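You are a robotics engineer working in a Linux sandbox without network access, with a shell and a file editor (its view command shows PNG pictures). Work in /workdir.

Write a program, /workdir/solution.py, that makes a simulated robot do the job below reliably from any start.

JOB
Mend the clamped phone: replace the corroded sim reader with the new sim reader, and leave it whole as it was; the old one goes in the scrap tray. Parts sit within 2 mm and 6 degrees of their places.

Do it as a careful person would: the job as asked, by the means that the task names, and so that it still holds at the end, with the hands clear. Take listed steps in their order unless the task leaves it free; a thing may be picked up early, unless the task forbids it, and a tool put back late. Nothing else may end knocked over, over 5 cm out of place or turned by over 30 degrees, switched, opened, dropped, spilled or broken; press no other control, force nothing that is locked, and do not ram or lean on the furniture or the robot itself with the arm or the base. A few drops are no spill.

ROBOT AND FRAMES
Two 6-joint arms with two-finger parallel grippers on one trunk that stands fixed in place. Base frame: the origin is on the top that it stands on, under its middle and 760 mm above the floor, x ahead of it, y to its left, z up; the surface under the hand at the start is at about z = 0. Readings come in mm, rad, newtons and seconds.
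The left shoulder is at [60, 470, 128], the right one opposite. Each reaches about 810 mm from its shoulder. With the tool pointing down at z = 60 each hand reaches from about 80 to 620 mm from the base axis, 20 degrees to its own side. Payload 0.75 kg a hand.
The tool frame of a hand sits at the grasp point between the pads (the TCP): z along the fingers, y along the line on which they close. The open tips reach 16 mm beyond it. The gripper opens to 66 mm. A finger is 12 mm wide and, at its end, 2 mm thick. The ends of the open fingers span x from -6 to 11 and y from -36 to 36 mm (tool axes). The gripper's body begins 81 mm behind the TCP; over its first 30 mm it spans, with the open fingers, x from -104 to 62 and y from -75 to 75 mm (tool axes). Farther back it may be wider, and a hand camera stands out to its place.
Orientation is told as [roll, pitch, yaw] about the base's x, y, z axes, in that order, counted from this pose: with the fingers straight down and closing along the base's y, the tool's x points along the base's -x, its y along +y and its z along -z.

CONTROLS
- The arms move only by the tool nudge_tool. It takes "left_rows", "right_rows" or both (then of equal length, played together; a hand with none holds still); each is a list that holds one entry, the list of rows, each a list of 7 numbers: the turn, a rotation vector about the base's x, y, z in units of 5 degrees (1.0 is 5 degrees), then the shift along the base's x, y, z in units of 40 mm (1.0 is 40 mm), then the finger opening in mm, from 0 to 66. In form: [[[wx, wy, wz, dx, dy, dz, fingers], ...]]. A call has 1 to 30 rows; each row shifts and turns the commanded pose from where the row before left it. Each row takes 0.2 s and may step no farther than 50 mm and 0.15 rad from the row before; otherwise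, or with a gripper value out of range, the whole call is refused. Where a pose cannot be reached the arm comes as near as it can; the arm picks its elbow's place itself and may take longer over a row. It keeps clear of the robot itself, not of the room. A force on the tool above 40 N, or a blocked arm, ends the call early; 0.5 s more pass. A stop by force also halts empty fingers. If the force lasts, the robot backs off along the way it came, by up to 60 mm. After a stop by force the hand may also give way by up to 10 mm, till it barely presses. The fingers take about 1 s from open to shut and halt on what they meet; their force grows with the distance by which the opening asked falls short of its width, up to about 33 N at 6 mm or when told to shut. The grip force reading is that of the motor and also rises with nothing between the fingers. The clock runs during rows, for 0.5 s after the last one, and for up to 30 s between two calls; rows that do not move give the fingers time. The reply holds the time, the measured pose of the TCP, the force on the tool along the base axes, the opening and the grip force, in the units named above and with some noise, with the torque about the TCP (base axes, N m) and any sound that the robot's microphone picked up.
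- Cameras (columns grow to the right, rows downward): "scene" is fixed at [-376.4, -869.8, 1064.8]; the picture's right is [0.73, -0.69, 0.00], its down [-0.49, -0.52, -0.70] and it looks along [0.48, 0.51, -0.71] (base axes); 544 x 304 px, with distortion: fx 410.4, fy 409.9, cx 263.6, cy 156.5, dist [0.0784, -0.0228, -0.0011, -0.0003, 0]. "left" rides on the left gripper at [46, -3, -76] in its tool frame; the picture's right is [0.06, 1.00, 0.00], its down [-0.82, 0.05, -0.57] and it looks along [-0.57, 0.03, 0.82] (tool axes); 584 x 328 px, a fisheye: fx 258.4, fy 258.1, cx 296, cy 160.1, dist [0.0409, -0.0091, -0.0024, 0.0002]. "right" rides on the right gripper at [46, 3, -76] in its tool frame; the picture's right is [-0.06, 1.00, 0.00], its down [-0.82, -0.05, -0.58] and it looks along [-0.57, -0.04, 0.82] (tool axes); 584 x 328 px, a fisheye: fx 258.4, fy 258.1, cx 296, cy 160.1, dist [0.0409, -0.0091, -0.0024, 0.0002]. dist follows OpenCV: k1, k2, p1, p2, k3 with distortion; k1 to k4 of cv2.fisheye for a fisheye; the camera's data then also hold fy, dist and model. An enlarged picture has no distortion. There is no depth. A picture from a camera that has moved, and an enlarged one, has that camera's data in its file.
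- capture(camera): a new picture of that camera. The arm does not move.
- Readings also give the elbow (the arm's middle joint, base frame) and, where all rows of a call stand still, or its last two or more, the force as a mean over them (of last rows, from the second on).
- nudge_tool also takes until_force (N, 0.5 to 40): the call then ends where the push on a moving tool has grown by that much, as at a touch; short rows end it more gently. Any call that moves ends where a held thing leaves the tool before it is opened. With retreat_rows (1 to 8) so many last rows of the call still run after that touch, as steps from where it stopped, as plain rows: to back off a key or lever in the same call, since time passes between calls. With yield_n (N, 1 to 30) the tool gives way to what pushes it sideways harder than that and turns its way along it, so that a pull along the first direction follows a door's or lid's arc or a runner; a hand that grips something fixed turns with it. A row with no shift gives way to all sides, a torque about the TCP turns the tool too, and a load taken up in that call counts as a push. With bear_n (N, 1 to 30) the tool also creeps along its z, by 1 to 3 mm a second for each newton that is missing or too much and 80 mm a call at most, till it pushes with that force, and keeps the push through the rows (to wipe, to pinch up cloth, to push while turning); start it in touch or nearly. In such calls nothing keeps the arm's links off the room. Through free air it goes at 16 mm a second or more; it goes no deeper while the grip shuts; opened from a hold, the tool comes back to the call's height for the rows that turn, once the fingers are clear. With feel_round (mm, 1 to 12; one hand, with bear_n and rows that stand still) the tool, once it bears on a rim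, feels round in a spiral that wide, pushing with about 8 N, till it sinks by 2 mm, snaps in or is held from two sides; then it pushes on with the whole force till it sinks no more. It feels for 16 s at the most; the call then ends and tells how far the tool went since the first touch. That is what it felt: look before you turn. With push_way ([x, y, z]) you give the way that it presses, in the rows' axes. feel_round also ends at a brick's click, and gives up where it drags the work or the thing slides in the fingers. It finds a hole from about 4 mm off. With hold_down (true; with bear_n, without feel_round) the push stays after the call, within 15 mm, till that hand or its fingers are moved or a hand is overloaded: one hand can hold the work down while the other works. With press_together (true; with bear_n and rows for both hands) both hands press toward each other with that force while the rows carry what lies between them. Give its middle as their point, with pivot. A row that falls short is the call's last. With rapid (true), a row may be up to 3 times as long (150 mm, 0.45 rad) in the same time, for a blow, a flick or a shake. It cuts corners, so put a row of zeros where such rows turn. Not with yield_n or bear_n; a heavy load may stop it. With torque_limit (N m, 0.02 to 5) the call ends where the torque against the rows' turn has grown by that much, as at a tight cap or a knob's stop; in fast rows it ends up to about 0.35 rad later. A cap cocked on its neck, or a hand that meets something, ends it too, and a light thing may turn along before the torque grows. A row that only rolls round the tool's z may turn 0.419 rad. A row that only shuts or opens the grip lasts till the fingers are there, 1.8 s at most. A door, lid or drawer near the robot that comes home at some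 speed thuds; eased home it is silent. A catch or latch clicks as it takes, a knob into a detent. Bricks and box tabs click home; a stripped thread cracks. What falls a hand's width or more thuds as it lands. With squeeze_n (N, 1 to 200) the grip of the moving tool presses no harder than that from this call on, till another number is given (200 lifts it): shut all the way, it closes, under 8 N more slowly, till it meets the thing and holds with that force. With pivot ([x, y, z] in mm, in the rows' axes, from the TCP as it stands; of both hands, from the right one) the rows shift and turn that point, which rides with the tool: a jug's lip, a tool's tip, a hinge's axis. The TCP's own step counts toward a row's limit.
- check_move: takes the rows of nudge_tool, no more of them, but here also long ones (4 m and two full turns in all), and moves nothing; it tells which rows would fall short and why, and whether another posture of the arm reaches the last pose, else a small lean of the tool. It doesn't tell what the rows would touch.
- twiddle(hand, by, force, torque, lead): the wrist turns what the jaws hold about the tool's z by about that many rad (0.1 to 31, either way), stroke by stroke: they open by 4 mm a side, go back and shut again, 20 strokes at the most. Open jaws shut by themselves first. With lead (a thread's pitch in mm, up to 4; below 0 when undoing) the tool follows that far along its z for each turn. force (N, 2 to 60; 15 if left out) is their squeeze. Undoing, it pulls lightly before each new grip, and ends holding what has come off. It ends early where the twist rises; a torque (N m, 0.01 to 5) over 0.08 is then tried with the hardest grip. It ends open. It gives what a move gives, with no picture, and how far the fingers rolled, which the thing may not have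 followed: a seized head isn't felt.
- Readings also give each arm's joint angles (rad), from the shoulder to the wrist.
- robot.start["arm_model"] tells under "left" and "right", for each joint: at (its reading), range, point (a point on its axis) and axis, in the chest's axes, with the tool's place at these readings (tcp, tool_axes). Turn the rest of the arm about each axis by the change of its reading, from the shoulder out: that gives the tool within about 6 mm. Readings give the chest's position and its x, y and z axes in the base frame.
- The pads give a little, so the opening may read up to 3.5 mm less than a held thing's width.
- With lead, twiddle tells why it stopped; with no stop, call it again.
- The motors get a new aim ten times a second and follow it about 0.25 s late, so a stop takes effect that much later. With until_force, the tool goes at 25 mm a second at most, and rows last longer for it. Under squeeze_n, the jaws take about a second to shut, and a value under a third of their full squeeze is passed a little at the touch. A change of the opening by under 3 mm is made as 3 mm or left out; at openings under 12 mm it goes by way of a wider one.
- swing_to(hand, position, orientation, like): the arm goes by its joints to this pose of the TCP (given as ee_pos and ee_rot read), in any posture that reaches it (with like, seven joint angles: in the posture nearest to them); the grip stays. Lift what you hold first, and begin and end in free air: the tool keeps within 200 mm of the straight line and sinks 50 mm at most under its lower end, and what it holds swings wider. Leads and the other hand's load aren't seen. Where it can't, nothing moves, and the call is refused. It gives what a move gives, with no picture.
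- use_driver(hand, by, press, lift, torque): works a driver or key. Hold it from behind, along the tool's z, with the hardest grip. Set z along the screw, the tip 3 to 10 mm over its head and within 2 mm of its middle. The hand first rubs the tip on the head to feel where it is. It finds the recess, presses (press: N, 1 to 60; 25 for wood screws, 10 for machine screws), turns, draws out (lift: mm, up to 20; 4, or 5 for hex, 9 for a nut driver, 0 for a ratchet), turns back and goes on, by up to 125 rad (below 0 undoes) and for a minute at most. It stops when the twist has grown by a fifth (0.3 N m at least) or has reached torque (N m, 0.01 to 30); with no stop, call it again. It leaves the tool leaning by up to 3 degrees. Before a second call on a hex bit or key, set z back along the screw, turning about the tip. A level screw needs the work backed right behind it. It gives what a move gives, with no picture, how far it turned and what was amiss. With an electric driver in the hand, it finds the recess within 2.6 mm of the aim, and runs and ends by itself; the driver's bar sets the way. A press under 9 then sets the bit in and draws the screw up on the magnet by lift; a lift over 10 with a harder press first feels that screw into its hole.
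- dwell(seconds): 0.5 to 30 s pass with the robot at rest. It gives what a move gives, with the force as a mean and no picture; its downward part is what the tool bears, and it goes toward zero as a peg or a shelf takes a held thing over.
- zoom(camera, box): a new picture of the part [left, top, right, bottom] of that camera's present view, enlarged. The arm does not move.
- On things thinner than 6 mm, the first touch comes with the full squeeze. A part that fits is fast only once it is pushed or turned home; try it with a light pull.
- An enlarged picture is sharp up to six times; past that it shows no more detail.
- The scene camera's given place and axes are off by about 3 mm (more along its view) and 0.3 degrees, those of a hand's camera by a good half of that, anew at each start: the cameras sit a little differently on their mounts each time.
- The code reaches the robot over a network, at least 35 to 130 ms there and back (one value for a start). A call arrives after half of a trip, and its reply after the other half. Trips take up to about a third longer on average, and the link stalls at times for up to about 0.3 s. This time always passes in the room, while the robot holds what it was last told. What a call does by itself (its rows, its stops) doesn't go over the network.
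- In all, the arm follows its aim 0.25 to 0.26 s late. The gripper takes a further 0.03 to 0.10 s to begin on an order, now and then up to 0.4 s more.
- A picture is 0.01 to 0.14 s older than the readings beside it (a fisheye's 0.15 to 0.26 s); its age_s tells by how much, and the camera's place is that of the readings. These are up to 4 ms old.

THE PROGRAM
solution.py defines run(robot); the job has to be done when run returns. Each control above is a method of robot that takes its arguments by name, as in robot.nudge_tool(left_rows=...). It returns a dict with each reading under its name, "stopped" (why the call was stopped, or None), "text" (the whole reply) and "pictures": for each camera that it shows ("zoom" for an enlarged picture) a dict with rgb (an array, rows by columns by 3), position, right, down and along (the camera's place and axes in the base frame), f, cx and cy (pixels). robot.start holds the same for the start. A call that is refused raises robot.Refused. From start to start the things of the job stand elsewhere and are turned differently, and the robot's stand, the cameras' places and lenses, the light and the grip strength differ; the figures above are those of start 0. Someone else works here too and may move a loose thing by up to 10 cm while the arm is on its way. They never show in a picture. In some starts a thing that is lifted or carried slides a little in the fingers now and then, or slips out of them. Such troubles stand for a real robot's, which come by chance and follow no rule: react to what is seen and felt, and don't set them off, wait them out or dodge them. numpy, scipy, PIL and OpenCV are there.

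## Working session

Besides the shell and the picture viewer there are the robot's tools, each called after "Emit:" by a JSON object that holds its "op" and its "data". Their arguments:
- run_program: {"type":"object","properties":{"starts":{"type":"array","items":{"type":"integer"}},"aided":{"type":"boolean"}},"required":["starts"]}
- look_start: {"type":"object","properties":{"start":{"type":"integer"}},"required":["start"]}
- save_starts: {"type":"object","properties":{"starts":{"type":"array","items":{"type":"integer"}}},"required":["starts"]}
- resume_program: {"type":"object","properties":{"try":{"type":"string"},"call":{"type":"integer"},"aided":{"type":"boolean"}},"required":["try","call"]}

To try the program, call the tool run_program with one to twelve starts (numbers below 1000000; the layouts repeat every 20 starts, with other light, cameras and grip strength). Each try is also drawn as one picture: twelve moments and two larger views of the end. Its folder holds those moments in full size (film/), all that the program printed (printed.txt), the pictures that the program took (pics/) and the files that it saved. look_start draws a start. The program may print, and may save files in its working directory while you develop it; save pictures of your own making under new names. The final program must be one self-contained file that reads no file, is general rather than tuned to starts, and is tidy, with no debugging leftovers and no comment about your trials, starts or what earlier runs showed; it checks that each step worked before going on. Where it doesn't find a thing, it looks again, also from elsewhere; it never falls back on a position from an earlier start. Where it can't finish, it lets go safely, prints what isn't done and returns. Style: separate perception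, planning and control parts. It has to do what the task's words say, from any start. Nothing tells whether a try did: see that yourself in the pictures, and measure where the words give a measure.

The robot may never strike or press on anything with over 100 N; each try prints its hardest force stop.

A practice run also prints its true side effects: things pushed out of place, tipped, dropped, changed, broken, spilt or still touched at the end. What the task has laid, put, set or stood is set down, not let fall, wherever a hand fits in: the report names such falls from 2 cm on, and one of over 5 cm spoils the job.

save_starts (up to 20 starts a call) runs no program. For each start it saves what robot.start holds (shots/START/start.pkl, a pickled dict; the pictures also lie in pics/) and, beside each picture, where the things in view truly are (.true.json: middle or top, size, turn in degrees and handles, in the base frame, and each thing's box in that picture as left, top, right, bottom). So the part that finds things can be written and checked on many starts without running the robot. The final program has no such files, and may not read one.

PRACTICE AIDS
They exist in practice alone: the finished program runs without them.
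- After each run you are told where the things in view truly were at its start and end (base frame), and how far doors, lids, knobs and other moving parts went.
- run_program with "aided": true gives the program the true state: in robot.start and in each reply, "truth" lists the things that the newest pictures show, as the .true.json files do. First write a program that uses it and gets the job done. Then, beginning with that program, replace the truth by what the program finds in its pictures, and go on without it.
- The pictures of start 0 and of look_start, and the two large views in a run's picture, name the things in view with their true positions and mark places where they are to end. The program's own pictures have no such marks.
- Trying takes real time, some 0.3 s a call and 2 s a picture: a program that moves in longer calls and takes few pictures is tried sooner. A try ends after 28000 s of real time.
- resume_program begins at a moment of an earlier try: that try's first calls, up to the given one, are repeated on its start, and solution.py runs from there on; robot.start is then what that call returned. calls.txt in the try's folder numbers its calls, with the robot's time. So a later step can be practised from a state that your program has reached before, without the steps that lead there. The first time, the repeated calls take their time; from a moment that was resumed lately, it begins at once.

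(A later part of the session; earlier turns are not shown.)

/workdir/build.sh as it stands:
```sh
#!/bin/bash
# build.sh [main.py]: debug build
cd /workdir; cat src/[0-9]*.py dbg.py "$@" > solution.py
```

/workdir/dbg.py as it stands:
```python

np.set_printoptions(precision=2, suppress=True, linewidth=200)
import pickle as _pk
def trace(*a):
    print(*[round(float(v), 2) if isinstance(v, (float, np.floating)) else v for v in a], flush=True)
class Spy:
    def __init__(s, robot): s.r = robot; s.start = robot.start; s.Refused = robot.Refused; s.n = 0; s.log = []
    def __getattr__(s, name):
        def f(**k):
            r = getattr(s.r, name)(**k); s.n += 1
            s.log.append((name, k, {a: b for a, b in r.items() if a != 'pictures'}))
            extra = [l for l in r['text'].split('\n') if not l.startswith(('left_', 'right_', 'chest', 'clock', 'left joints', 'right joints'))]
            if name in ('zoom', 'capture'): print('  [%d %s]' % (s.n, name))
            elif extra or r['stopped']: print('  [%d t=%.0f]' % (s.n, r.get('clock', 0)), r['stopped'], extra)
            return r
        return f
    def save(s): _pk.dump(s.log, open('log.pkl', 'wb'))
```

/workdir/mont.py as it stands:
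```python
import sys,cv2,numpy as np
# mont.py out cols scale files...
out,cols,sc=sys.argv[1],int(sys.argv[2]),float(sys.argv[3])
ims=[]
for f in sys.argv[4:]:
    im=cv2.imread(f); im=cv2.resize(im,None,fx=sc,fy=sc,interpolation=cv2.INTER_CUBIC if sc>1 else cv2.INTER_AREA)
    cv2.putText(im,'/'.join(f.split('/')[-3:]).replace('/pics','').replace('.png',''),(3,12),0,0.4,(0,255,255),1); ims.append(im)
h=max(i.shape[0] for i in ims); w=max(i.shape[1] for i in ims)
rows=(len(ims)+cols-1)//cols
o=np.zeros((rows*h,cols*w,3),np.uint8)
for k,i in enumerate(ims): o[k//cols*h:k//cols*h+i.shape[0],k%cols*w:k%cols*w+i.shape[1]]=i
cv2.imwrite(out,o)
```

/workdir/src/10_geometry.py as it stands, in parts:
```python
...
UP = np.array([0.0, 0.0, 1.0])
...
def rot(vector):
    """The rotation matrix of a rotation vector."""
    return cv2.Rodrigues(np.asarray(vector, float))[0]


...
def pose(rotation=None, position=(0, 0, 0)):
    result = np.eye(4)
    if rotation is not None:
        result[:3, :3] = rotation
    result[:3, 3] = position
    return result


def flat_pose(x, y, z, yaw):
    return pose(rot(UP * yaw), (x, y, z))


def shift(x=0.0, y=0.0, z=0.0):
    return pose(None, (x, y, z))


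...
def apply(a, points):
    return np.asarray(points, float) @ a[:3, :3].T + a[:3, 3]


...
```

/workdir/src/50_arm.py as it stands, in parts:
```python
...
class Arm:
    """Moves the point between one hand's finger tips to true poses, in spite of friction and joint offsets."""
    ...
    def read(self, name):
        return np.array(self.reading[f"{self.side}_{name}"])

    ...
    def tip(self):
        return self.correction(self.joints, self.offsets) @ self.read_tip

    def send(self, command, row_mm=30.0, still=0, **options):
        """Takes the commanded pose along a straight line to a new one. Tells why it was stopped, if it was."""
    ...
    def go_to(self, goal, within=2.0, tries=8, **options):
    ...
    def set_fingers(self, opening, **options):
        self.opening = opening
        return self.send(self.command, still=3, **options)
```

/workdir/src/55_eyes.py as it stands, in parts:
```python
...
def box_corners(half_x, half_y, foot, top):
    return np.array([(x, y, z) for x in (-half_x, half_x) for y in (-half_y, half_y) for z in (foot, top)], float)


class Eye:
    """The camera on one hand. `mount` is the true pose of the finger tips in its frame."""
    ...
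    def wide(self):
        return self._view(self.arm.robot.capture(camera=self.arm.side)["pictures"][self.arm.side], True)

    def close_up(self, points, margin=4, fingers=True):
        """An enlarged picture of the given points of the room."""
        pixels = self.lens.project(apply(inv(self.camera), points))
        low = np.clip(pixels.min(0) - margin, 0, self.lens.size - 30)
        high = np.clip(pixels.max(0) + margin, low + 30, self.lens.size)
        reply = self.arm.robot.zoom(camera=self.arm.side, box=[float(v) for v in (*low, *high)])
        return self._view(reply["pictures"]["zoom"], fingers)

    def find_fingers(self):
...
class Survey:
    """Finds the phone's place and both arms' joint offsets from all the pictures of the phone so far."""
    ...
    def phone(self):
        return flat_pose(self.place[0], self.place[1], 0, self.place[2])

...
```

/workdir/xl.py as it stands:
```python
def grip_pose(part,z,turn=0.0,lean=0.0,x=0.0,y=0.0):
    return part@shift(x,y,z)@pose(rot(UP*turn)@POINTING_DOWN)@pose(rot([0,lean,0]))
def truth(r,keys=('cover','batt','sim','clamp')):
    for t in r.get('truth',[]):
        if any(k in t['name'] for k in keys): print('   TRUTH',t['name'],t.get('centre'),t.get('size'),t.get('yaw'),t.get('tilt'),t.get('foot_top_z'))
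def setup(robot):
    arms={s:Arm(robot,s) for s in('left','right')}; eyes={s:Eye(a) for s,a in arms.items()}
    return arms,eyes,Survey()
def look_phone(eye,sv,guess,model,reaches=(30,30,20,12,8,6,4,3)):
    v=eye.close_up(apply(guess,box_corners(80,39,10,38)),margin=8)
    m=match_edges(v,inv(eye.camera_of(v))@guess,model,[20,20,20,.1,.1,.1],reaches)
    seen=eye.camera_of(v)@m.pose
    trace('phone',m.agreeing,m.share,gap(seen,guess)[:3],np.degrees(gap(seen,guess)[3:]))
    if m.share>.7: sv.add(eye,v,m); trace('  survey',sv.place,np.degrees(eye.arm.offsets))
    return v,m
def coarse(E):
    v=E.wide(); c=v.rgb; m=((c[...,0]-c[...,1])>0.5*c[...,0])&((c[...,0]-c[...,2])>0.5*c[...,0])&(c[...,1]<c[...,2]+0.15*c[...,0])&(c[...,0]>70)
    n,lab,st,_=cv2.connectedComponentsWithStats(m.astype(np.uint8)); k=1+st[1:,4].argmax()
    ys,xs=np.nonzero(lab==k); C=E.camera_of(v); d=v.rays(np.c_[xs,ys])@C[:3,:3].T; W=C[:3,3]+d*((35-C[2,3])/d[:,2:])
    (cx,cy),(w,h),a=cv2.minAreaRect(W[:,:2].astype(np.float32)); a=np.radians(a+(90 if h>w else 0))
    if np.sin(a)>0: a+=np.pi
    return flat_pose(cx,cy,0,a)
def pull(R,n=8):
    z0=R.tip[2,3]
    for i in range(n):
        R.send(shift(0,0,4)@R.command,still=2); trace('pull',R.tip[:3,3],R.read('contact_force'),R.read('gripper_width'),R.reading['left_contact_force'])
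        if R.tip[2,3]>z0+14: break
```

View /workdir/pics/a.png

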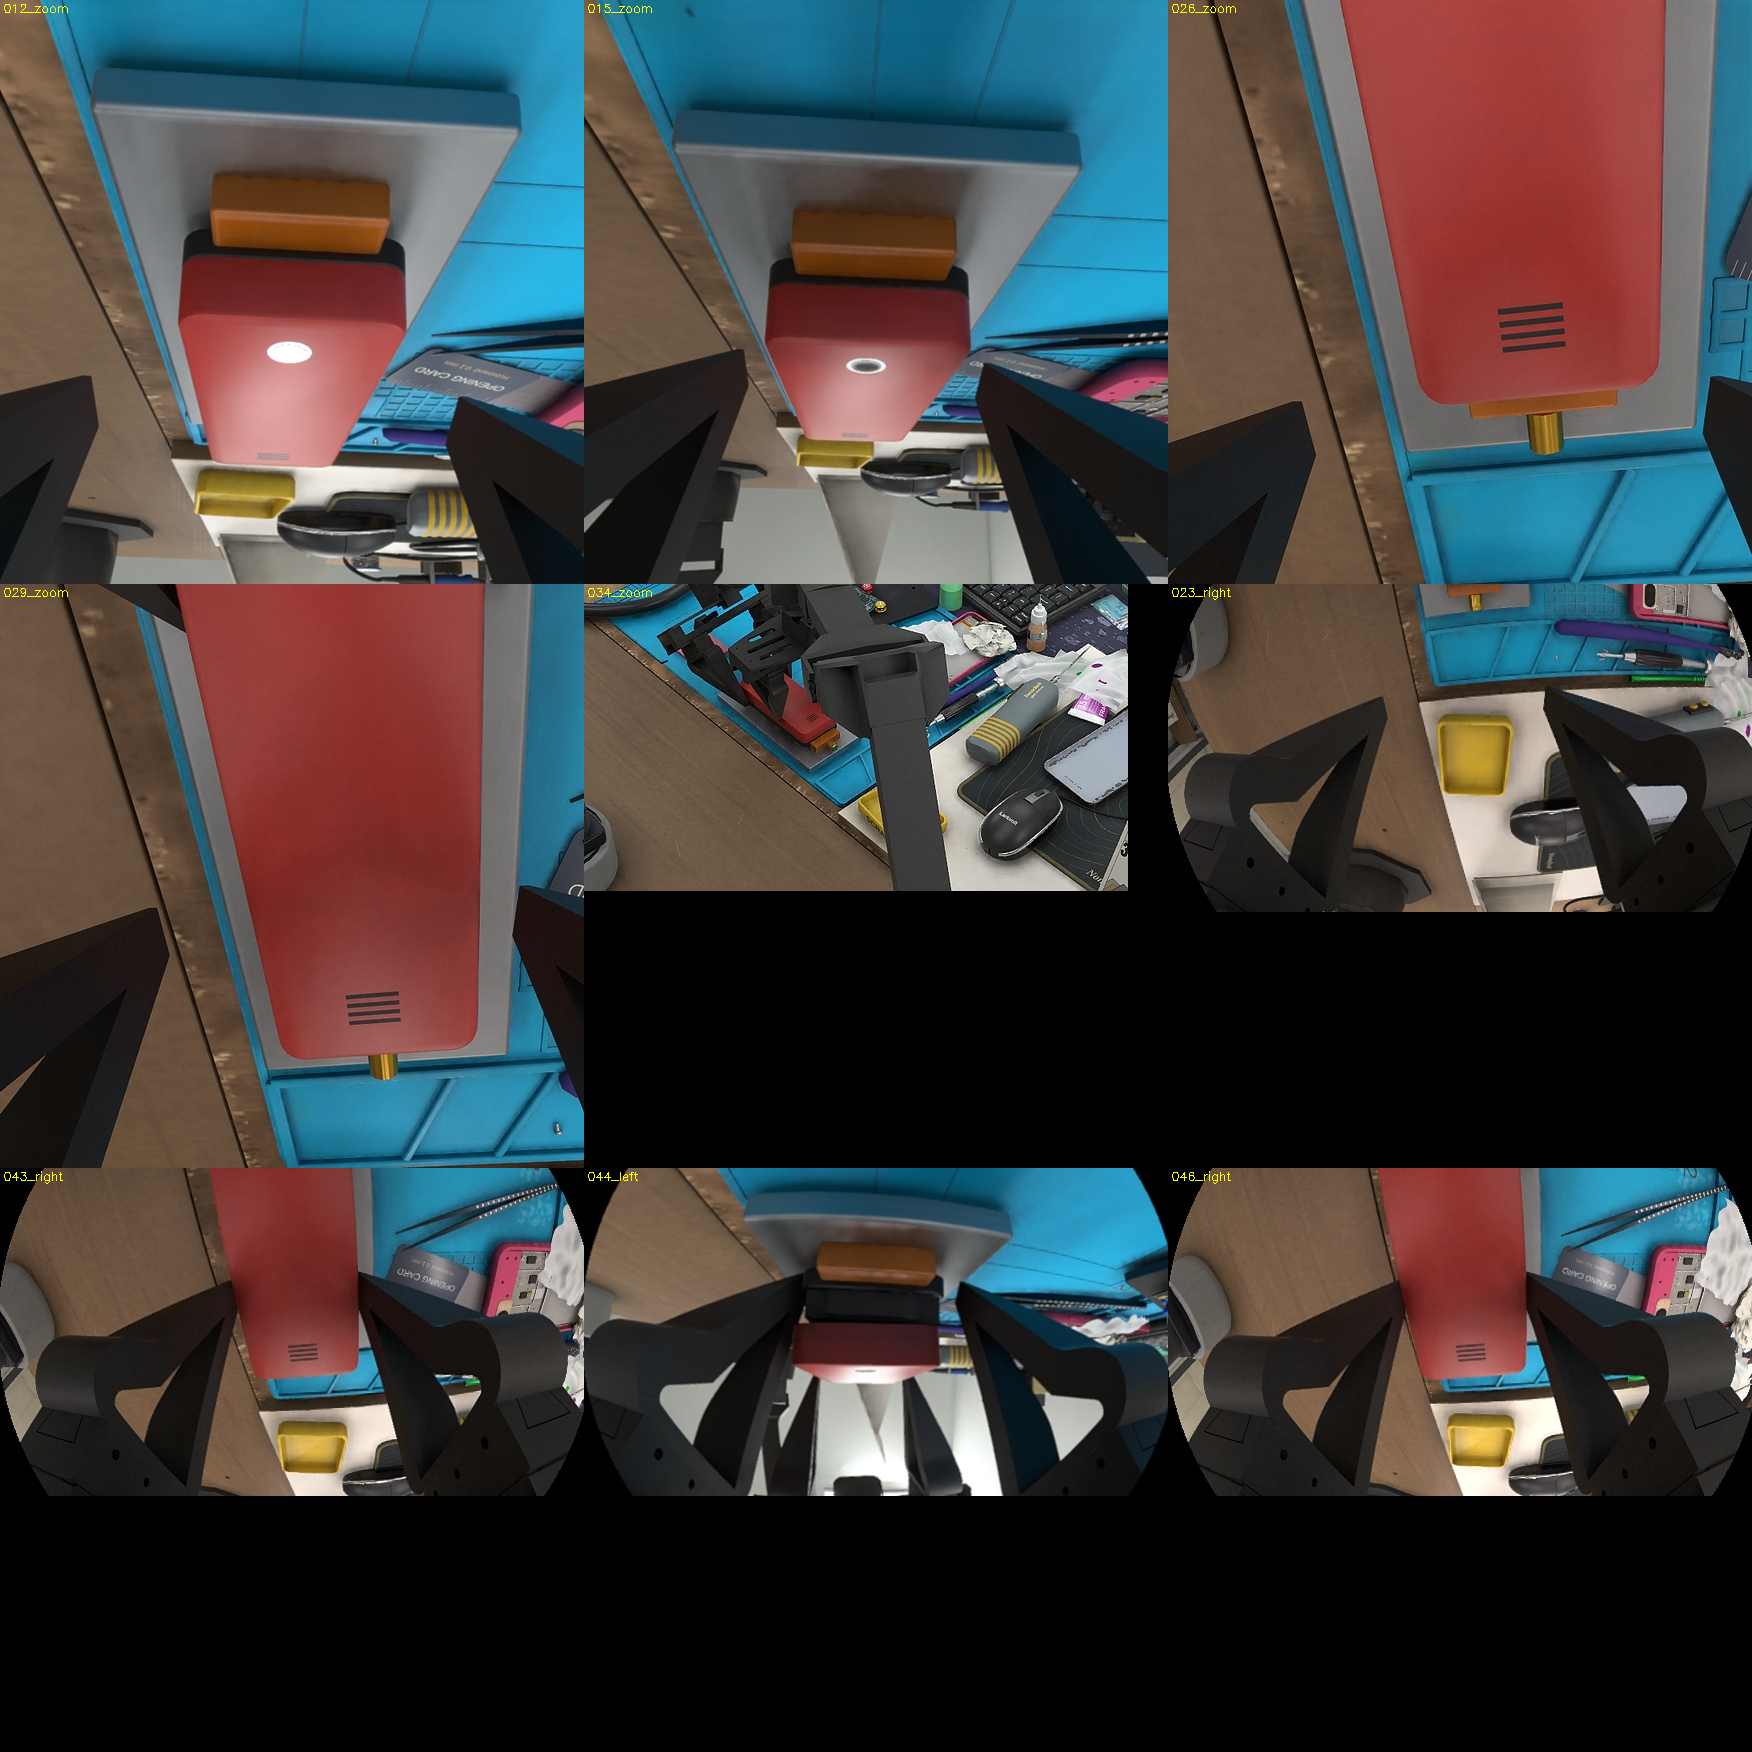

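```bash
cd /workdir
cat > exp.py <<'E'
def put(R,P,zs,x=0):
    R.go_to(grip_pose(P,60,x=x),within=4)
    for z in zs: R.go_to(grip_pose(P,z,x=x),within=2,tries=2,row_mm=8); trace('down',R.tip[:3,3],R.read('contact_force'))
    R.set_fingers(min(66,float(R.read('gripper_width'))+12)); R.go_to(grip_pose(P,70,x=x),within=15)
def run(robot):
    robot=Spy(robot); arms,eyes,sv=setup(robot); R=arms['right']; E=eyes['right']; L=arms['left']; EL=eyes['left']
    PH=flat_pose(293,10,0,-np.pi/2)
    L.go_to(grip_pose(PH,170,x=-230),within=30)
    R.go_to(grip_pose(PH,130,x=-30),within=20,still=2); E.find_fingers()
    look_phone(E,sv,coarse(E),closed_phone_edges)
    R.go_to(grip_pose(sv.phone,60,x=-10),within=10,still=2); look_phone(E,sv,sv.phone,closed_phone_edges,(20,12,8,6,4,3))
    R.go_to(grip_pose(PH,120,x=130),within=20)
    L.go_to(grip_pose(PH,110,x=-60,lean=-.4),within=10,still=2); EL.find_fingers()
    look_phone(EL,sv,coarse(EL),closed_phone_edges)
    L.opening=59
    L.go_to(grip_pose(sv.phone,45,x=-45,lean=-.75),within=6,still=2); look_phone(EL,sv,sv.phone,closed_phone_edges,(20,12,8,6,4,3))
    L.go_to(grip_pose(sv.phone,20,x=-45,lean=-.75),within=2,row_mm=8)
    L.send(L.command,still=8,bear_n=12,push_way=[0,0,-1],hold_down=True); trace('hold',L.tip[:3,3])
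    R.go_to(grip_pose(sv.phone,48,x=8),within=2,still=2); look_phone(E,sv,sv.phone,closed_phone_edges,(20,12,8,6,4,3))
    R.go_to(grip_pose(sv.phone,29,x=8),within=1.2,row_mm=6)
    R.set_fingers(0); trace('grip',R.read('gripper_width'),R.read('finger_force'),R.tip[:3,3],R.read('contact_force'))
    pull(R,14)
    R.go_to(grip_pose(sv.phone,60,x=8),within=5); R.go_to(grip_pose(sv.phone,60,x=70),within=10); E.wide(); truth(robot.log[-1][2])
    put(R,sv.phone@shift(95,-100,0),(20,10,5),8)
    R.opening=50
    R.go_to(grip_pose(sv.phone,60,x=7),within=3,still=2);  E.close_up(apply(sv.phone,box_corners(60,39,10,38))); truth(robot.log[-1][2])
    R.go_to(grip_pose(sv.phone,31.5,x=7),within=1.0,row_mm=6)
    R.set_fingers(0); trace('grip',R.read('gripper_width'),R.read('finger_force'),R.tip[:3,3],R.read('contact_force'))
    E.close_up(apply(sv.phone,box_corners(40,25,25,38))); truth(robot.log[-1][2])
    pull(R,14); E.close_up(apply(sv.phone,box_corners(40,25,25,38))); truth(robot.log[-1][2])
    R.go_to(grip_pose(sv.phone,60,x=7),within=5)
    put(R,sv.phone@shift(-10,-100,0)@shift(0,0,0),(20,8,3))
    R.opening=66
    L.go_to(grip_pose(sv.phone,70,x=-80,lean=-.75),within=10); L.go_to(grip_pose(PH,170,x=-230),within=30)
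    for z,x,t,l in [(110,-10,0,0),(60,0,0,0),(45,7,0,0),(60,5,-.8,0),(60,0,-1.57,0),(60,10,-2.4,0),(60,10,-3.14,0)]:
        R.go_to(grip_pose(sv.phone@shift(7)@pose(rot(UP*t)),z,x=x),within=4,still=2); E.close_up(apply(sv.phone,box_corners(80,39,10,38))); truth(robot.log[-1][2])
        E.close_up(apply(sv.phone@shift(7),box_corners(30,22,25,36)),margin=1)
    robot.save()
E
./build.sh xl.py exp.py
```

```text
(no output)
```

Emit:
{"op": "run_program", "data": {"starts": [0], "aided": true}}

```text
start 0: the program ran to its end; ended at 134 s after 135 calls; force stops 1, the hardest at 50 N; side effects: none; picture: runs/011_start0/film.png
truly, at the start (base frame, mm): clamped keypad phone middle [293.0, 10.0, 19.0], turned -90.0 degrees; new sim reader middle [295.0, 170.0, 18.0], turned -90.0 degrees; battery cover middle [293.0, 10.0, 32.0], turned -90.0 degrees; scrap tray top [278.0, -187.0, 17.0], turned -97.0 degrees; scrap tray middle [278.0, -187.0, 21.0], turned -97.0 degrees; opening card middle [380.0, -34.0, 4.0], turned -20.0 degrees; glue remover middle [454.0, -174.0, 28.0], turned 9.0 degrees; toothbrush middle [446.0, -91.0, 12.0], turned -4.0 degrees; precision screwdriver middle [440.0, -108.0, 12.0], turned -3.0 degrees; right mouse button middle [380.0, -263.0, 37.0], slid to -0.0 (shut 0.0, open 1.0); scroll wheel middle [379.0, -276.0, 41.0], turned to 0.0 degrees (shut 0.0, open 360.0); computer mouse middle [355.0, -277.0, 32.0], turned 4.0 degrees; left mouse button middle [382.0, -289.0, 37.0], slid to -0.0 (shut 0.0, open 1.0); slim screwdriver middle [486.0, -129.0, 4.0], turned 0.0 degrees; spare part pad middle [295.0, 170.0, 10.0], turned -90.0 degrees; tweezer leg middle [413.0, 24.0, 7.0], turned to -0.0 degrees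 (shut 0.0, open 5.0)
truly, at the end (base frame, mm): clamped keypad phone middle [287.0, 22.0, 19.0], turned -94.0 degrees; keypad phone battery middle [194.0, 16.0, 3.0], turned -90.0 degrees; new sim reader middle [295.0, 169.0, 18.0], turned -90.0 degrees; battery cover middle [196.0, -89.0, 7.0], turned -90.0 degrees; corroded sim reader middle [287.0, 15.0, 28.0], turned -94.0 degrees; scrap tray top [278.0, -187.0, 17.0], turned -97.0 degrees; opening card middle [381.0, -35.0, 4.0], turned -20.0 degrees; tweezer leg middle [414.0, 23.0, 7.0], turned to -0.0 degrees (shut 0.0, open 5.0); tweezers middle [409.0, 16.0, 7.0], turned -159.0 degrees; spare part pad middle [295.0, 169.0, 10.0], turned -90.0 degrees; silicone work mat middle [400.0, 99.0, 4.0], turned -90.0 degrees; magnet pin middle [422.0, 96.0, 16.0], turned -85.0 degrees; magnet pin middle [459.0, 70.0, 16.0], turned -85.0 degrees; hot air hose middle [352.0, 360.0, 27.0]; phone mainboard middle [461.0, 97.0, 16.0], turned -85.0 degrees; toothbrush middle [446.0, -92.0, 12.0], turned -4.0 degrees
truly, parts that move: right mouse button slides from 0 (shut) to 1 (open) mm: -0 at the start, -0 to -0 on the way, -0 at the end; scroll wheel turns from 0 (shut) to 360 (open) degrees: 0 at the start, 0 to 0 on the way, 0 at the end; left mouse button slides from 0 (shut) to 1 (open) mm: -0 at the start, -0 to -0 on the way, -0 at the end; tweezer leg turns from 0 (shut) to 5 (open) degrees: -0 at the start, -0 to -0 on the way, -0 at the end
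 as the arm can: row 1 (row 1: joint 6 at its end (1 is at the shoulder); short by 4.0 mm and 0.105 rad)']
   go right [-17.42  22.65  -0.65] [  -4.58   12.61 -148.45] [ 3.5 16.  -4.   1.5  1.5  2. ]
  [128 t=124] None ['right hand out of reach, approached as far as the arm can: row 1 (row 1: joint 6 at its end (1 is at the shoulder); short by 3.0 mm and 0.105 rad)']
   go right [-18.17  22.86  -0.43] [  -4.05   14.15 -148.23] [ 3.5   8.23 -4.    1.5   1.5  -2.  ]
  [129 t=125] None ['right hand out of reach, approached as far as the arm can: row 1 (row 1: joint 6 at its end (1 is at the shoulder); short by 3.0 mm and 0.07 rad)']
   go right [-20.84  24.32  -1.42] [  -2.69   18.76 -147.05] [ 3.5 16.  -4.   1.5  1.5  2. ]
  [130 t=126] None ['right hand out of reach, approached as far as the arm can: row 2 (row 2: joint 6 at its end (1 is at the shoulder); short by 4.0 mm and 0.14 rad)']
   go right [-24.76  26.91  -3.89] [   0.77   28.64 -144.56] [ 3.5 16.  -4.   1.5  1.5 -2. ]
  [131 t=128] None ["right hand out of reach, approached as far as the arm can: row 5 (row 5: the arm can't take that pose from this posture; short by 2.0 mm and 0.105 rad)"]
   go right [-34.88  20.27 -25.48] [   8.47   69.34 -134.8 ] [ 3.5 16.  -4.  -1.5  1.5  2. ]
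  [132 t=131] stopped in row 11 (right hand): the force on the tool passed its limit at 50 N (the readings are from after the stop); the commanded pose is now the measured one ['stops so far: 1, the hardest at 50 N', 'stopped in row 11 (right hand): the force on the tool passed its limit at 50 N (the readings are from after the stop); the commanded pose is now the measured one']
   go right [ 52.8  -57.19 -36.55] [ -93.06   83.32 -120.77] [ 3.5 16.  -4.   1.5 -1.5  2. ]
  [133 t=134] None ['right hand out of reach, approached as far as the arm can: row 12 (row 12: joint 6 at its end (1 is at the shoulder); short by 2.0 mm and 0.07 rad)', 'stops so far: 1, the hardest at 50 N']
   go right [ 11.96 -24.91  -6.1 ] [-42.23  37.2  -60.46] [  3.5 -16.   -4.   -1.5  -1.5   2. ]
  [134 zoom]
   TRUTH clamped keypad phone [287.0, 22.0, 19.0] [156.0, 74.0, 33.0] -94.0 0 [3.0, 36.0]
   TRUTH keypad phone battery [194.0, 16.0, 3.0] [54.0, 36.0, 6.0] -90.0 0 [0.0, 6.0]
   TRUTH new sim reader [295.0, 169.0, 18.0] [20.0, 16.0, 5.0] -90.0 0 [16.0, 21.0]
   TRUTH battery cover [196.0, -89.0, 7.0] [112.0, 48.0, 13.0] -90.0 0 [0.0, 13.0]
   TRUTH corroded sim reader [287.0, 15.0, 28.0] [20.0, 16.0, 5.0] -94.0 0 [25.0, 30.0]
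  [135 zoom]
```

```bash
cd /workdir && grep -v "^   go\|out of reach" runs/011_start0/printed.txt | cut -c1-150 | grep -v "TRUTH new" | head -90; cd runs/011_start0/pics; ls *zoom.png | tr '\n' ' '; python3 ../../../mont.py ../../../pics/a.png 3 1 $(ls *zoom.png | tail -16 | head -9)
```

```text
  [3 zoom]
fingers right [-3.37 -0.46  2.3   0.   -0.   -0.  ] 1.0
  [4 capture]
  [5 zoom]
phone 276 0.99 [ 2.19 -2.08 -1.13] [-0.75 -2.87  0.32]
  survey [286.24  15.33  -1.5 ] [ 0.   -0.15 -0.02  2.97  0.7  -0.08]
  [8 zoom]
phone 227 0.97 [-1.05  0.08 -0.34] [-0.4  -0.42  0.12]
  survey [283.76  16.38  -1.54] [ 0.   -0.29  0.21  3.32  0.44  2.34]
  [12 zoom]
fingers left [-1.93  1.7  -1.75  0.    0.   -0.  ] 0.99
  [13 capture]
  [14 zoom]
phone 273 0.98 [ 0.74 -1.21  4.38] [-1.65 -0.65  0.07]
  survey [291.47  12.66  -1.55] [-0.38 -0.31  0.46 -0.55  1.71 -0.34]
  [16 zoom]
phone 211 0.82 [ 2.43  3.97 -2.81] [ 0.34 -0.77  0.87]
  survey [293.7   11.73  -1.54] [-0.39  0.26 -0.74 -0.99  2.69  0.52]
hold [294.47  54.05  19.05]
  [23 zoom]
phone 220 1.0 [-0.56 -0.4  -0.12] [-0.17 -0.21  0.05]
  survey [292.83  12.41  -1.55] [-1.1  -0.13 -0.09  3.4   0.6   1.79]
grip 46.8 32.9 [292.17   4.75  27.7 ] [1.9 5.9 0.2]
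pull [292.27   4.66  27.71] [-0.1  2.3 -4.7] 46.8 [-1.7, 3.4, 14.3]
pull [292.16   4.57  27.82] [ -0.6   1.3 -10.8] 46.8 [-0.4, 2.7, 12.5]
  [32 t=38] None ['heard: pop']
pull [291.57   4.15  31.34] [-0.4  2.4 -6.6] 46.8 [-0.7, 3.3, 13.6]
pull [291.36   3.97  35.42] [-1.2 -0.3 -5.8] 46.8 [-2.0, 3.2, 13.5]
pull [291.92   2.91  38.41] [-0.2 -0.8 -5.3] 46.8 [-1.4, 3.9, 13.4]
pull [291.49   2.37  41.41] [-0.1  1.2 -5.3] 46.8 [-1.1, 2.8, 13.6]
pull [291.85   2.87  45.7 ] [-0.5  2.5 -4.5] 46.8 [-1.2, 3.4, 13.4]
  [39 capture]
   TRUTH clamped keypad phone [293.0, 9.0, 19.0] [156.0, 74.0, 33.0] -90.0 0 [3.0, 36.0]
   TRUTH keypad phone battery [293.0, 2.0, 33.0] [54.0, 36.0, 6.0] -90.0 0 [30.0, 36.0]
   TRUTH battery cover [297.0, -50.0, 67.0] [112.0, 48.0, 13.0] -90.0 1 [60.0, 75.0]
down [195.46 -96.    17.55] [-2.  -7.7  1.2]
down [196.02 -92.17   9.47] [-0.2 -1.7  2. ]
down [195.2  -92.77   4.57] [1.5 6.7 1.5]
  [52 zoom]
   TRUTH clamped keypad phone [293.0, 9.0, 19.0] [156.0, 74.0, 33.0] -90.0 0 [3.0, 36.0]
   TRUTH keypad phone battery [293.0, 2.0, 33.0] [54.0, 36.0, 6.0] -90.0 0 [30.0, 36.0]
   TRUTH battery cover [196.0, -89.0, 7.0] [112.0, 48.0, 13.0] -90.0 0 [0.0, 13.0]
grip 34.9 33.3 [292.44   4.76  31.33] [0.6 1.8 2.9]
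  [62 zoom]
   TRUTH clamped keypad phone [293.0, 8.0, 19.0] [156.0, 74.0, 33.0] -90.0 0 [3.0, 36.0]
   TRUTH keypad phone battery [294.0, 2.0, 33.0] [54.0, 36.0, 6.0] -90.0 0 [30.0, 36.0]
   TRUTH battery cover [196.0, -89.0, 7.0] [112.0, 48.0, 13.0] -90.0 0 [0.0, 13.0]
pull [292.44   4.76  31.33] [ 1.8  4.9 -0.7] 34.9 [-0.8, 2.3, 12.6]
pull [292.19   4.45  31.73] [-1.  -3.6 -6.2] 34.9 [-1.6, 3.4, 14.3]
pull [291.03   3.79  35.16] [-2.7 -3.7 -5.4] 34.9 [-1.4, 3.2, 14.6]
pull [290.96   2.79  36.72] [ 0.8 -0.2 -4.1] 34.9 [-0.7, 3.0, 14.2]
pull [290.06   1.53  37.13] [-0.7 -0.1 -5.8] 34.9 [-1.4, 2.1, 13.5]
pull [289.88   1.09  40.02] [-0.1  0.6 -5.6] 34.9 [-1.2, 3.1, 14.7]
pull [290.19   1.58  43.51] [ 0.8 -0.1 -5.6] 34.9 [-0.9, 2.0, 14.0]
pull [290.46   1.24  47.61] [ 0.4  0.8 -5.5] 34.9 [-0.7, 2.7, 14.4]
  [71 zoom]
   TRUTH clamped keypad phone [293.0, 8.0, 19.0] [156.0, 74.0, 33.0] -90.0 0 [3.0, 36.0]
   TRUTH keypad phone battery [291.0, -2.0, 49.0] [54.0, 36.0, 6.0] -90.0 2 [46.0, 53.0]
   TRUTH battery cover [196.0, -89.0, 7.0] [112.0, 48.0, 13.0] -90.0 0 [0.0, 13.0]
down [192.97  20.85  18.71] [-1.9 -4.4  1.3]
down [193.29  20.13   9.01] [ 2.9  9.9 -0.5]
down [192.99  20.18   2.41] [-1.8 -4.7  2.4]
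  [87 zoom]
   TRUTH clamped keypad phone [293.0, 8.0, 19.0] [156.0, 74.0, 33.0] -90.0 0 [3.0, 36.0]
   TRUTH keypad phone battery [194.0, 16.0, 3.0] [54.0, 36.0, 6.0] -90.0 0 [0.0, 6.0]
   TRUTH battery cover [196.0, -89.0, 7.0] [112.0, 48.0, 13.0] -90.0 0 [0.0, 13.0]
   TRUTH corroded sim reader [293.0, 1.0, 28.0] [20.0, 16.0, 5.0] -90.0 0 [25.0, 30.0]
  [88 zoom]
  [91 zoom]
   TRUTH clamped keypad phone [293.0, 8.0, 19.0] [156.0, 74.0, 33.0] -90.0 0 [3.0, 36.0]
   TRUTH keypad phone battery [194.0, 16.0, 3.0] [54.0, 36.0, 6.0] -90.0 0 [0.0, 6.0]
   TRUTH battery cover [196.0, -89.0, 7.0] [112.0, 48.0, 13.0] -90.0 0 [0.0, 13.0]
   TRUTH corroded sim reader [293.0, 1.0, 28.0] [20.0, 16.0, 5.0] -90.0 0 [25.0, 30.0]
  [92 zoom]
  [94 zoom]
   TRUTH clamped keypad phone [293.0, 8.0, 19.0] [156.0, 74.0, 33.0] -90.0 0 [3.0, 36.0]
   TRUTH keypad phone battery [194.0, 16.0, 3.0] [54.0, 36.0, 6.0] -90.0 0 [0.0, 6.0]
   TRUTH battery cover [196.0, -89.0, 7.0] [112.0, 48.0, 13.0] -90.0 0 [0.0, 13.0]
   TRUTH corroded sim reader [293.0, 1.0, 28.0] [20.0, 16.0, 5.0] -90.0 0 [25.0, 30.0]
  [95 zoom]
  [104 zoom]
   TRUTH clamped keypad phone [293.0, 8.0, 19.0] [156.0, 74.0, 33.0] -90.0 0 [3.0, 36.0]
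   TRUTH keypad phone battery [194.0, 16.0, 3.0] [54.0, 36.0, 6.0] -90.0 0 [0.0, 6.0]
   TRUTH battery cover [196.0, -89.0, 7.0] [112.0, 48.0, 13.0] -90.0 0 [0.0, 13.0]
   TRUTH corroded sim reader [293.0, 1.0, 28.0] [20.0, 16.0, 5.0] -90.0 0 [25.0, 30.0]
  [105 zoom]
  [114 zoom]
   TRUTH clamped keypad phone [293.0, 8.0, 19.0] [156.0, 74.0, 33.0] -90.0 0 [3.0, 36.0]
   TRUTH keypad phone battery [194.0, 16.0, 3.0] [54.0, 36.0, 6.0] -90.0 0 [0.0, 6.0]
   TRUTH battery cover [196.0, -89.0, 7.0] [112.0, 48.0, 13.0] -90.0 0 [0.0, 13.0]
004_zoom.png 006_zoom.png 009_zoom.png 014_zoom.png 016_zoom.png 018_zoom.png 027_zoom.png 062_zoom.png 073_zoom.png 084_zoom.png 104_zoom.png 105_zoom.png 108_zoom.png 109_zoom.png 111_zoom.png 112_zoom.png 123_zoom.png 124_zoom.png 134_zoom.png 135_zoom.png 145_zoom.png 146_zoom.png 156_zoom.png 157_zoom.png 
```

View /workdir/pics/a.png

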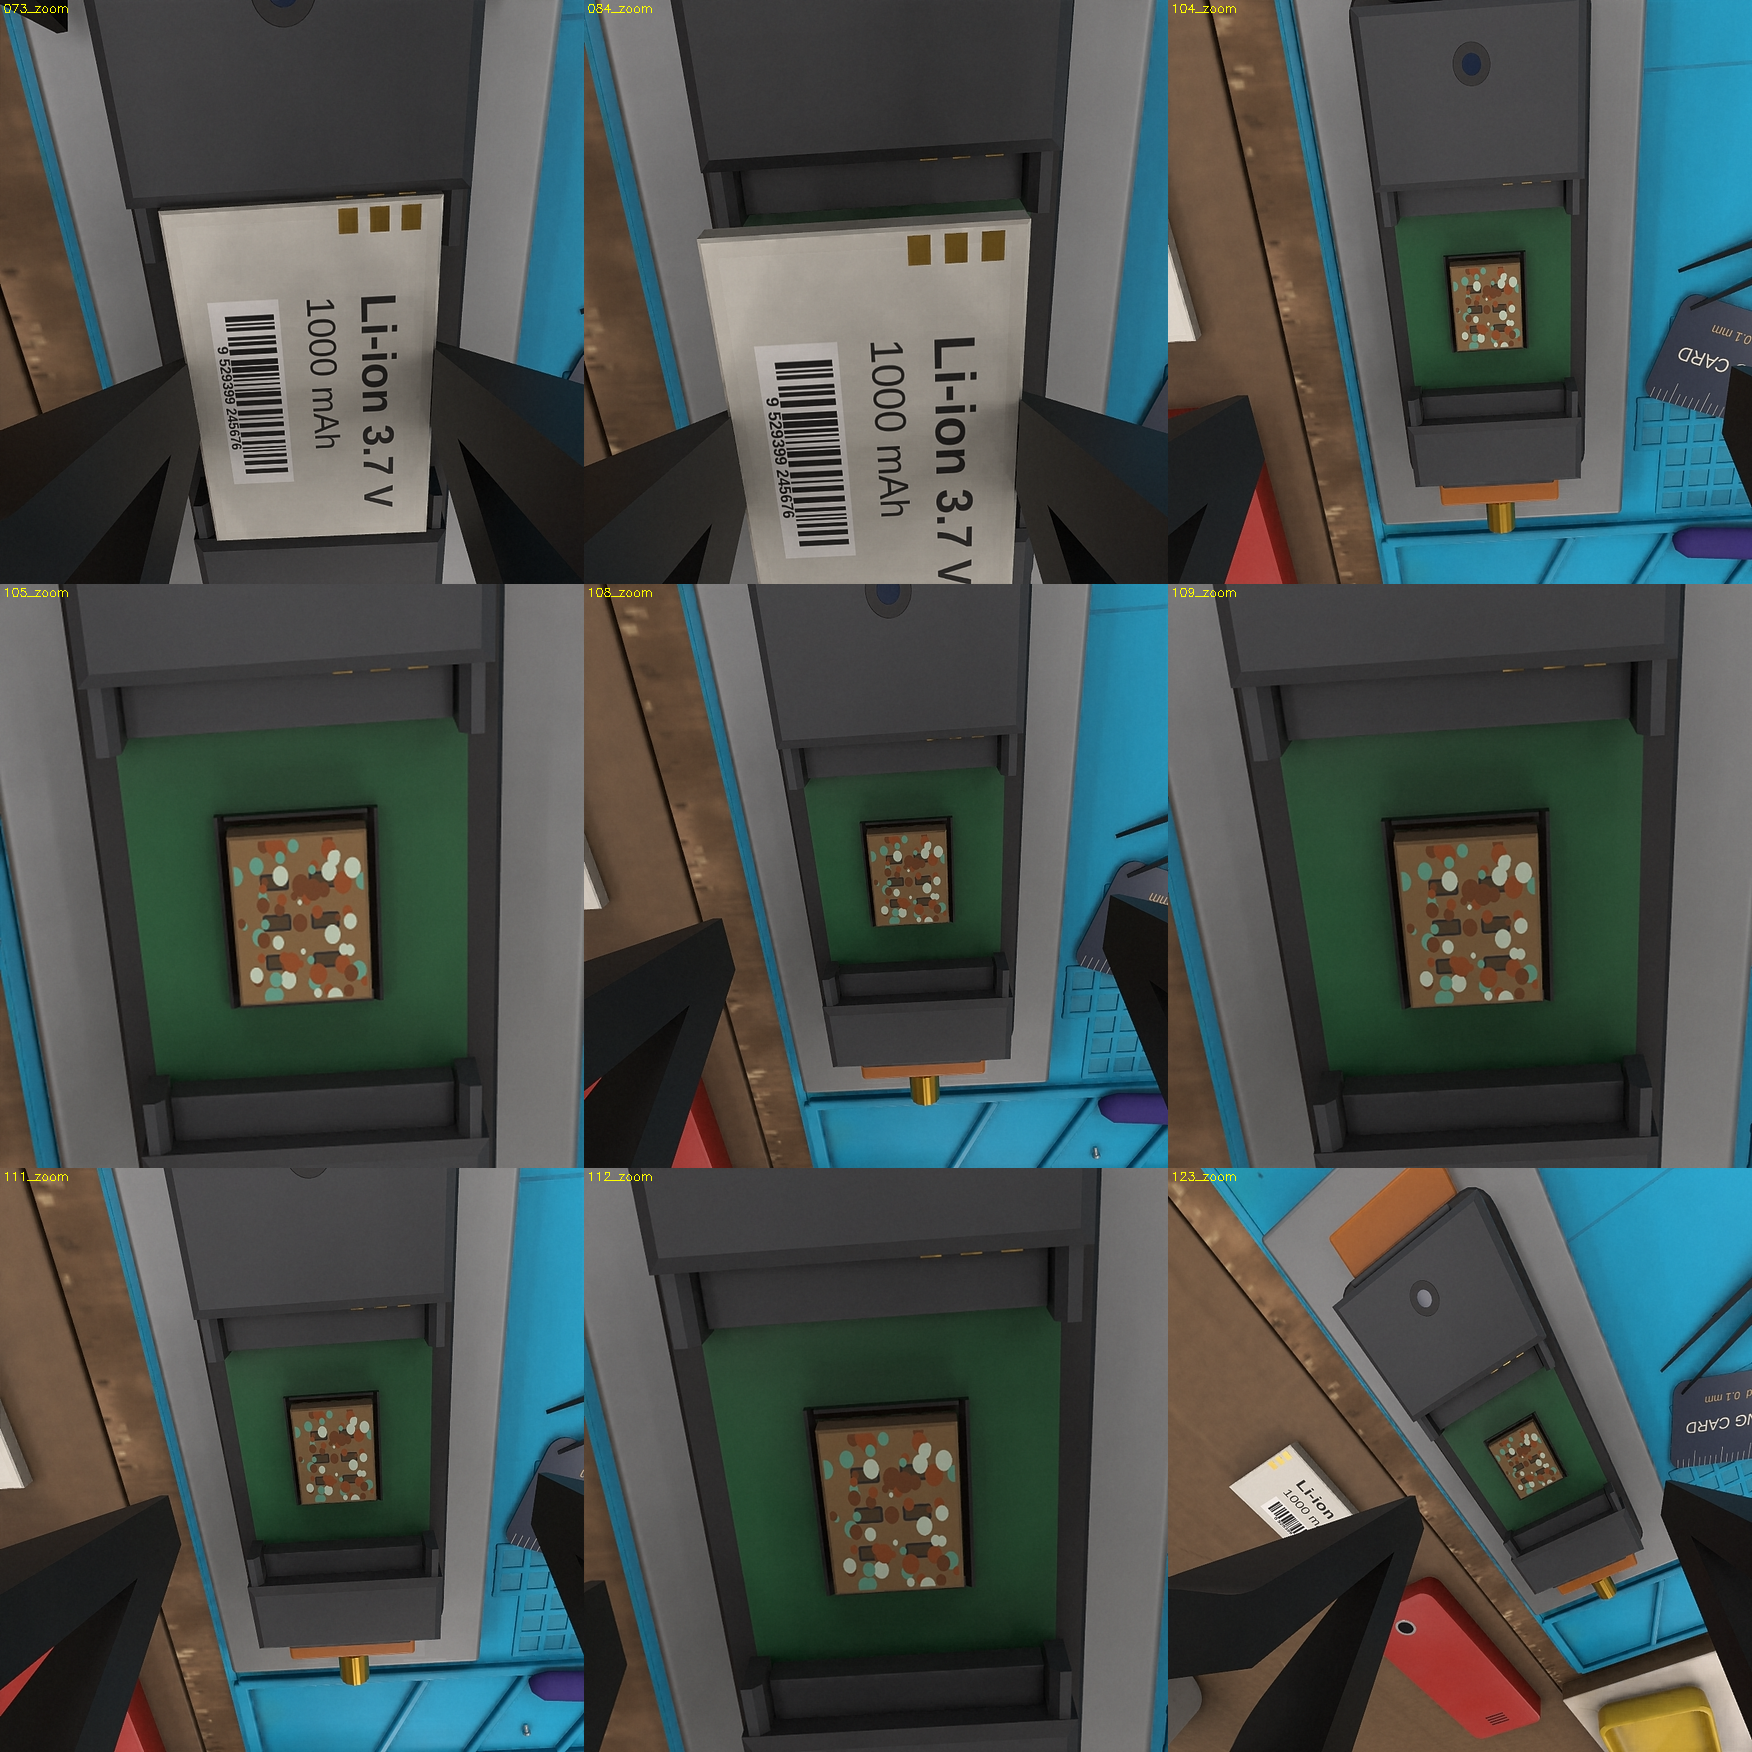

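```bash
cd /workdir
cat > exp.py <<'E'
def run(robot):
    print(robot.start.keys(), robot.start['pictures'].keys())
    robot=Spy(robot)
    if 'right' not in robot.start['pictures']: robot.start['pictures']['right']=robot.capture(camera='right')['pictures']['right']
    R=Arm(robot,'right'); R.command=R.read_tip; E=Eye(R); R.offsets=np.radians([-1.1,-0.13,-0.09,3.4,0.6,1.79]); E.find_fingers()
    sv=Survey(); sv.place=np.array([292.83,11.2,-1.55]); S=sv.phone@shift(7)
    def pics(views):
        for z,x,t,l in views:
            R.go_to(grip_pose(S@pose(rot(UP*t)),z,x=x,lean=l),within=4,tries=3,still=2); E.close_up(apply(sv.phone,box_corners(80,39,10,38))); truth(robot.log[-1][2])
            E.close_up(apply(S,box_corners(16,14,25,30)),margin=1)
    pics([(50,0,.8,-.3),(50,0,1.57,-.5),(50,10,1.57,0),(50,0,0,0)])
    R.opening=28
    R.go_to(grip_pose(S,36),within=1.0,row_mm=6,tries=4); E.close_up(apply(S,box_corners(22,22,25,36)),margin=1)
    R.go_to(grip_pose(S,27.5),within=0.8,row_mm=4,tries=4); E.close_up(apply(S,box_corners(22,22,25,36)),margin=1)
    R.set_fingers(0); trace('grip',R.read('gripper_width'),R.read('finger_force'),R.tip[:3,3],R.read('contact_force'))
    E.close_up(apply(S,box_corners(22,22,25,36)),margin=1)
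    pull(R,9); E.close_up(apply(S,box_corners(22,22,25,46)),margin=1); truth(robot.log[-1][2])
    pics([(60,30,0,0),(55,30,.8,0),(55,30,1.57,0),(55,20,1.57,-.5),(55,30,2.4,0),(55,30,3.1,0)])
    robot.save()
E
./build.sh xl.py exp.py
```

```text
(no output)
```

Emit:
{"op": "resume_program", "data": {"try": "011_start0", "call": 93, "aided": true}}

```text
start 0: the program ran to its end; ended at 150 s after 56 calls; force stops 0; side effects: kp worn is still touched; picture: runs/012_start0/film.png
truly, at the start (base frame, mm): clamped keypad phone middle [293.0, 10.0, 19.0], turned -90.0 degrees; new sim reader middle [295.0, 170.0, 18.0], turned -90.0 degrees; battery cover middle [293.0, 10.0, 32.0], turned -90.0 degrees; scrap tray top [278.0, -187.0, 17.0], turned -97.0 degrees; scrap tray middle [278.0, -187.0, 21.0], turned -97.0 degrees; opening card middle [380.0, -34.0, 4.0], turned -20.0 degrees; glue remover middle [454.0, -174.0, 28.0], turned 9.0 degrees; toothbrush middle [446.0, -91.0, 12.0], turned -4.0 degrees; precision screwdriver middle [440.0, -108.0, 12.0], turned -3.0 degrees; right mouse button middle [380.0, -263.0, 37.0], slid to -0.0 (shut 0.0, open 1.0); scroll wheel middle [379.0, -276.0, 41.0], turned to 0.0 degrees (shut 0.0, open 360.0); computer mouse middle [355.0, -277.0, 32.0], turned 4.0 degrees; left mouse button middle [382.0, -289.0, 37.0], slid to -0.0 (shut 0.0, open 1.0); slim screwdriver middle [486.0, -129.0, 4.0], turned 0.0 degrees; spare part pad middle [295.0, 170.0, 10.0], turned -90.0 degrees; tweezer leg middle [413.0, 24.0, 7.0], turned to -0.0 degrees (shut 0.0, open 5.0)
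truly, at the end (base frame, mm): clamped keypad phone middle [293.0, 8.0, 19.0], turned -90.0 degrees; keypad phone battery middle [194.0, 16.0, 3.0], turned -90.0 degrees; new sim reader middle [295.0, 169.0, 18.0], turned -90.0 degrees; battery cover middle [196.0, -89.0, 7.0], turned -90.0 degrees; corroded sim reader middle [293.0, 26.0, 48.0], turned 87.0 degrees; scrap tray top [278.0, -187.0, 17.0], turned -97.0 degrees; opening card middle [381.0, -35.0, 4.0], turned -20.0 degrees; tweezer leg middle [414.0, 23.0, 7.0], turned to -0.0 degrees (shut 0.0, open 5.0); tweezers middle [409.0, 16.0, 7.0], turned -159.0 degrees; silicone work mat middle [400.0, 99.0, 4.0], turned -90.0 degrees; spare part pad middle [295.0, 169.0, 10.0], turned -90.0 degrees; magnet pin middle [422.0, 96.0, 16.0], turned -85.0 degrees; magnet pin middle [459.0, 70.0, 16.0], turned -85.0 degrees; tiny screw middle [392.0, -105.0, 4.0], turned -30.0 degrees; phone mainboard middle [461.0, 97.0, 16.0], turned -85.0 degrees; magnet pin middle [461.0, 124.0, 16.0], turned -85.0 degrees
truly, parts that move: right mouse button slides from 0 (shut) to 1 (open) mm: -0 at the start, -0 to -0 on the way, -0 at the end; scroll wheel turns from 0 (shut) to 360 (open) degrees: 0 at the start, 0 to 0 on the way, 0 at the end; left mouse button slides from 0 (shut) to 1 (open) mm: -0 at the start, -0 to -0 on the way, -0 at the end; tweezer leg turns from 0 (shut) to 5 (open) degrees: -0 at the start, -0 to -0 on the way, -0 at the end
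1] [ 0.28 -0.34 -0.37] [  1.99 -15.85   4.    -1.5   -1.5    2.  ]
  [42 zoom]
   TRUTH clamped keypad phone [293.0, 8.0, 19.0] [156.0, 74.0, 33.0] -90.0 0 [3.0, 36.0]
   TRUTH keypad phone battery [194.0, 16.0, 3.0] [54.0, 36.0, 6.0] -90.0 0 [0.0, 6.0]
   TRUTH new sim reader [295.0, 169.0, 18.0] [20.0, 16.0, 5.0] -90.0 0 [16.0, 21.0]
   TRUTH battery cover [196.0, -89.0, 7.0] [112.0, 48.0, 13.0] -90.0 0 [0.0, 13.0]
   TRUTH corroded sim reader [322.0, 4.0, 58.0] [20.0, 16.0, 5.0] 0.0 0 [55.0, 60.0]
  [43 zoom]
   go right [ 6.64 -2.72 -4.73] [-1.12 -0.95 -3.34] [  3.5 -16.    4.   -1.5  -1.5   2. ]
   go right [-0.17  1.98  3.28] [ 0.48  0.12 -0.03] [-3.5 16.  -4.  -1.5  1.5  2. ]
  [46 zoom]
   TRUTH clamped keypad phone [293.0, 8.0, 19.0] [156.0, 74.0, 33.0] -90.0 0 [3.0, 36.0]
   TRUTH keypad phone battery [194.0, 16.0, 3.0] [54.0, 36.0, 6.0] -90.0 0 [0.0, 6.0]
   TRUTH new sim reader [295.0, 169.0, 18.0] [20.0, 16.0, 5.0] -90.0 0 [16.0, 21.0]
   TRUTH battery cover [196.0, -89.0, 7.0] [112.0, 48.0, 13.0] -90.0 0 [0.0, 13.0]
   TRUTH corroded sim reader [311.0, 0.0, 50.0] [20.0, 16.0, 5.0] 0.0 29 [44.0, 57.0]
  [47 zoom]
   go right [-4.57  4.79  4.92] [4.44 0.44 2.9 ] [-3.5 16.  -4.   1.5  1.5 -2. ]
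   go right [ 0.8   1.12 -1.95] [-0.32 -0.21  0.04] [ -1.43 -16.     4.     1.5   -1.5   -2.  ]
  [50 zoom]
   TRUTH clamped keypad phone [293.0, 8.0, 19.0] [156.0, 74.0, 33.0] -90.0 0 [3.0, 36.0]
   TRUTH keypad phone battery [194.0, 16.0, 3.0] [54.0, 36.0, 6.0] -90.0 0 [0.0, 6.0]
   TRUTH new sim reader [295.0, 169.0, 18.0] [20.0, 16.0, 5.0] -90.0 0 [16.0, 21.0]
   TRUTH battery cover [196.0, -89.0, 7.0] [112.0, 48.0, 13.0] -90.0 0 [0.0, 13.0]
   TRUTH corroded sim reader [311.0, 21.0, 57.0] [20.0, 16.0, 5.0] 47.0 0 [55.0, 60.0]
  [51 zoom]
   go right [-0.28  3.06  5.77] [1.78 0.85 0.15] [ 3.5   1.68  4.   -1.5  -1.5  -2.  ]
   go right [-3.3  -1.39 -3.97] [0.09 0.15 0.14] [  1.54 -16.    -4.     1.5   -1.5    0.58]
   go right [1.78 3.07 7.62] [ 1.2  -0.52  0.1 ] [  1.98 -16.     4.     1.5    1.5   -2.  ]
  [55 zoom]
   TRUTH clamped keypad phone [293.0, 8.0, 19.0] [156.0, 74.0, 33.0] -90.0 0 [3.0, 36.0]
   TRUTH keypad phone battery [194.0, 16.0, 3.0] [54.0, 36.0, 6.0] -90.0 0 [0.0, 6.0]
   TRUTH new sim reader [295.0, 169.0, 18.0] [20.0, 16.0, 5.0] -90.0 0 [16.0, 21.0]
   TRUTH battery cover [196.0, -89.0, 7.0] [112.0, 48.0, 13.0] -90.0 0 [0.0, 13.0]
   TRUTH corroded sim reader [293.0, 26.0, 48.0] [20.0, 16.0, 5.0] 87.0 1 [45.0, 50.0]
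  [56 zoom]
```

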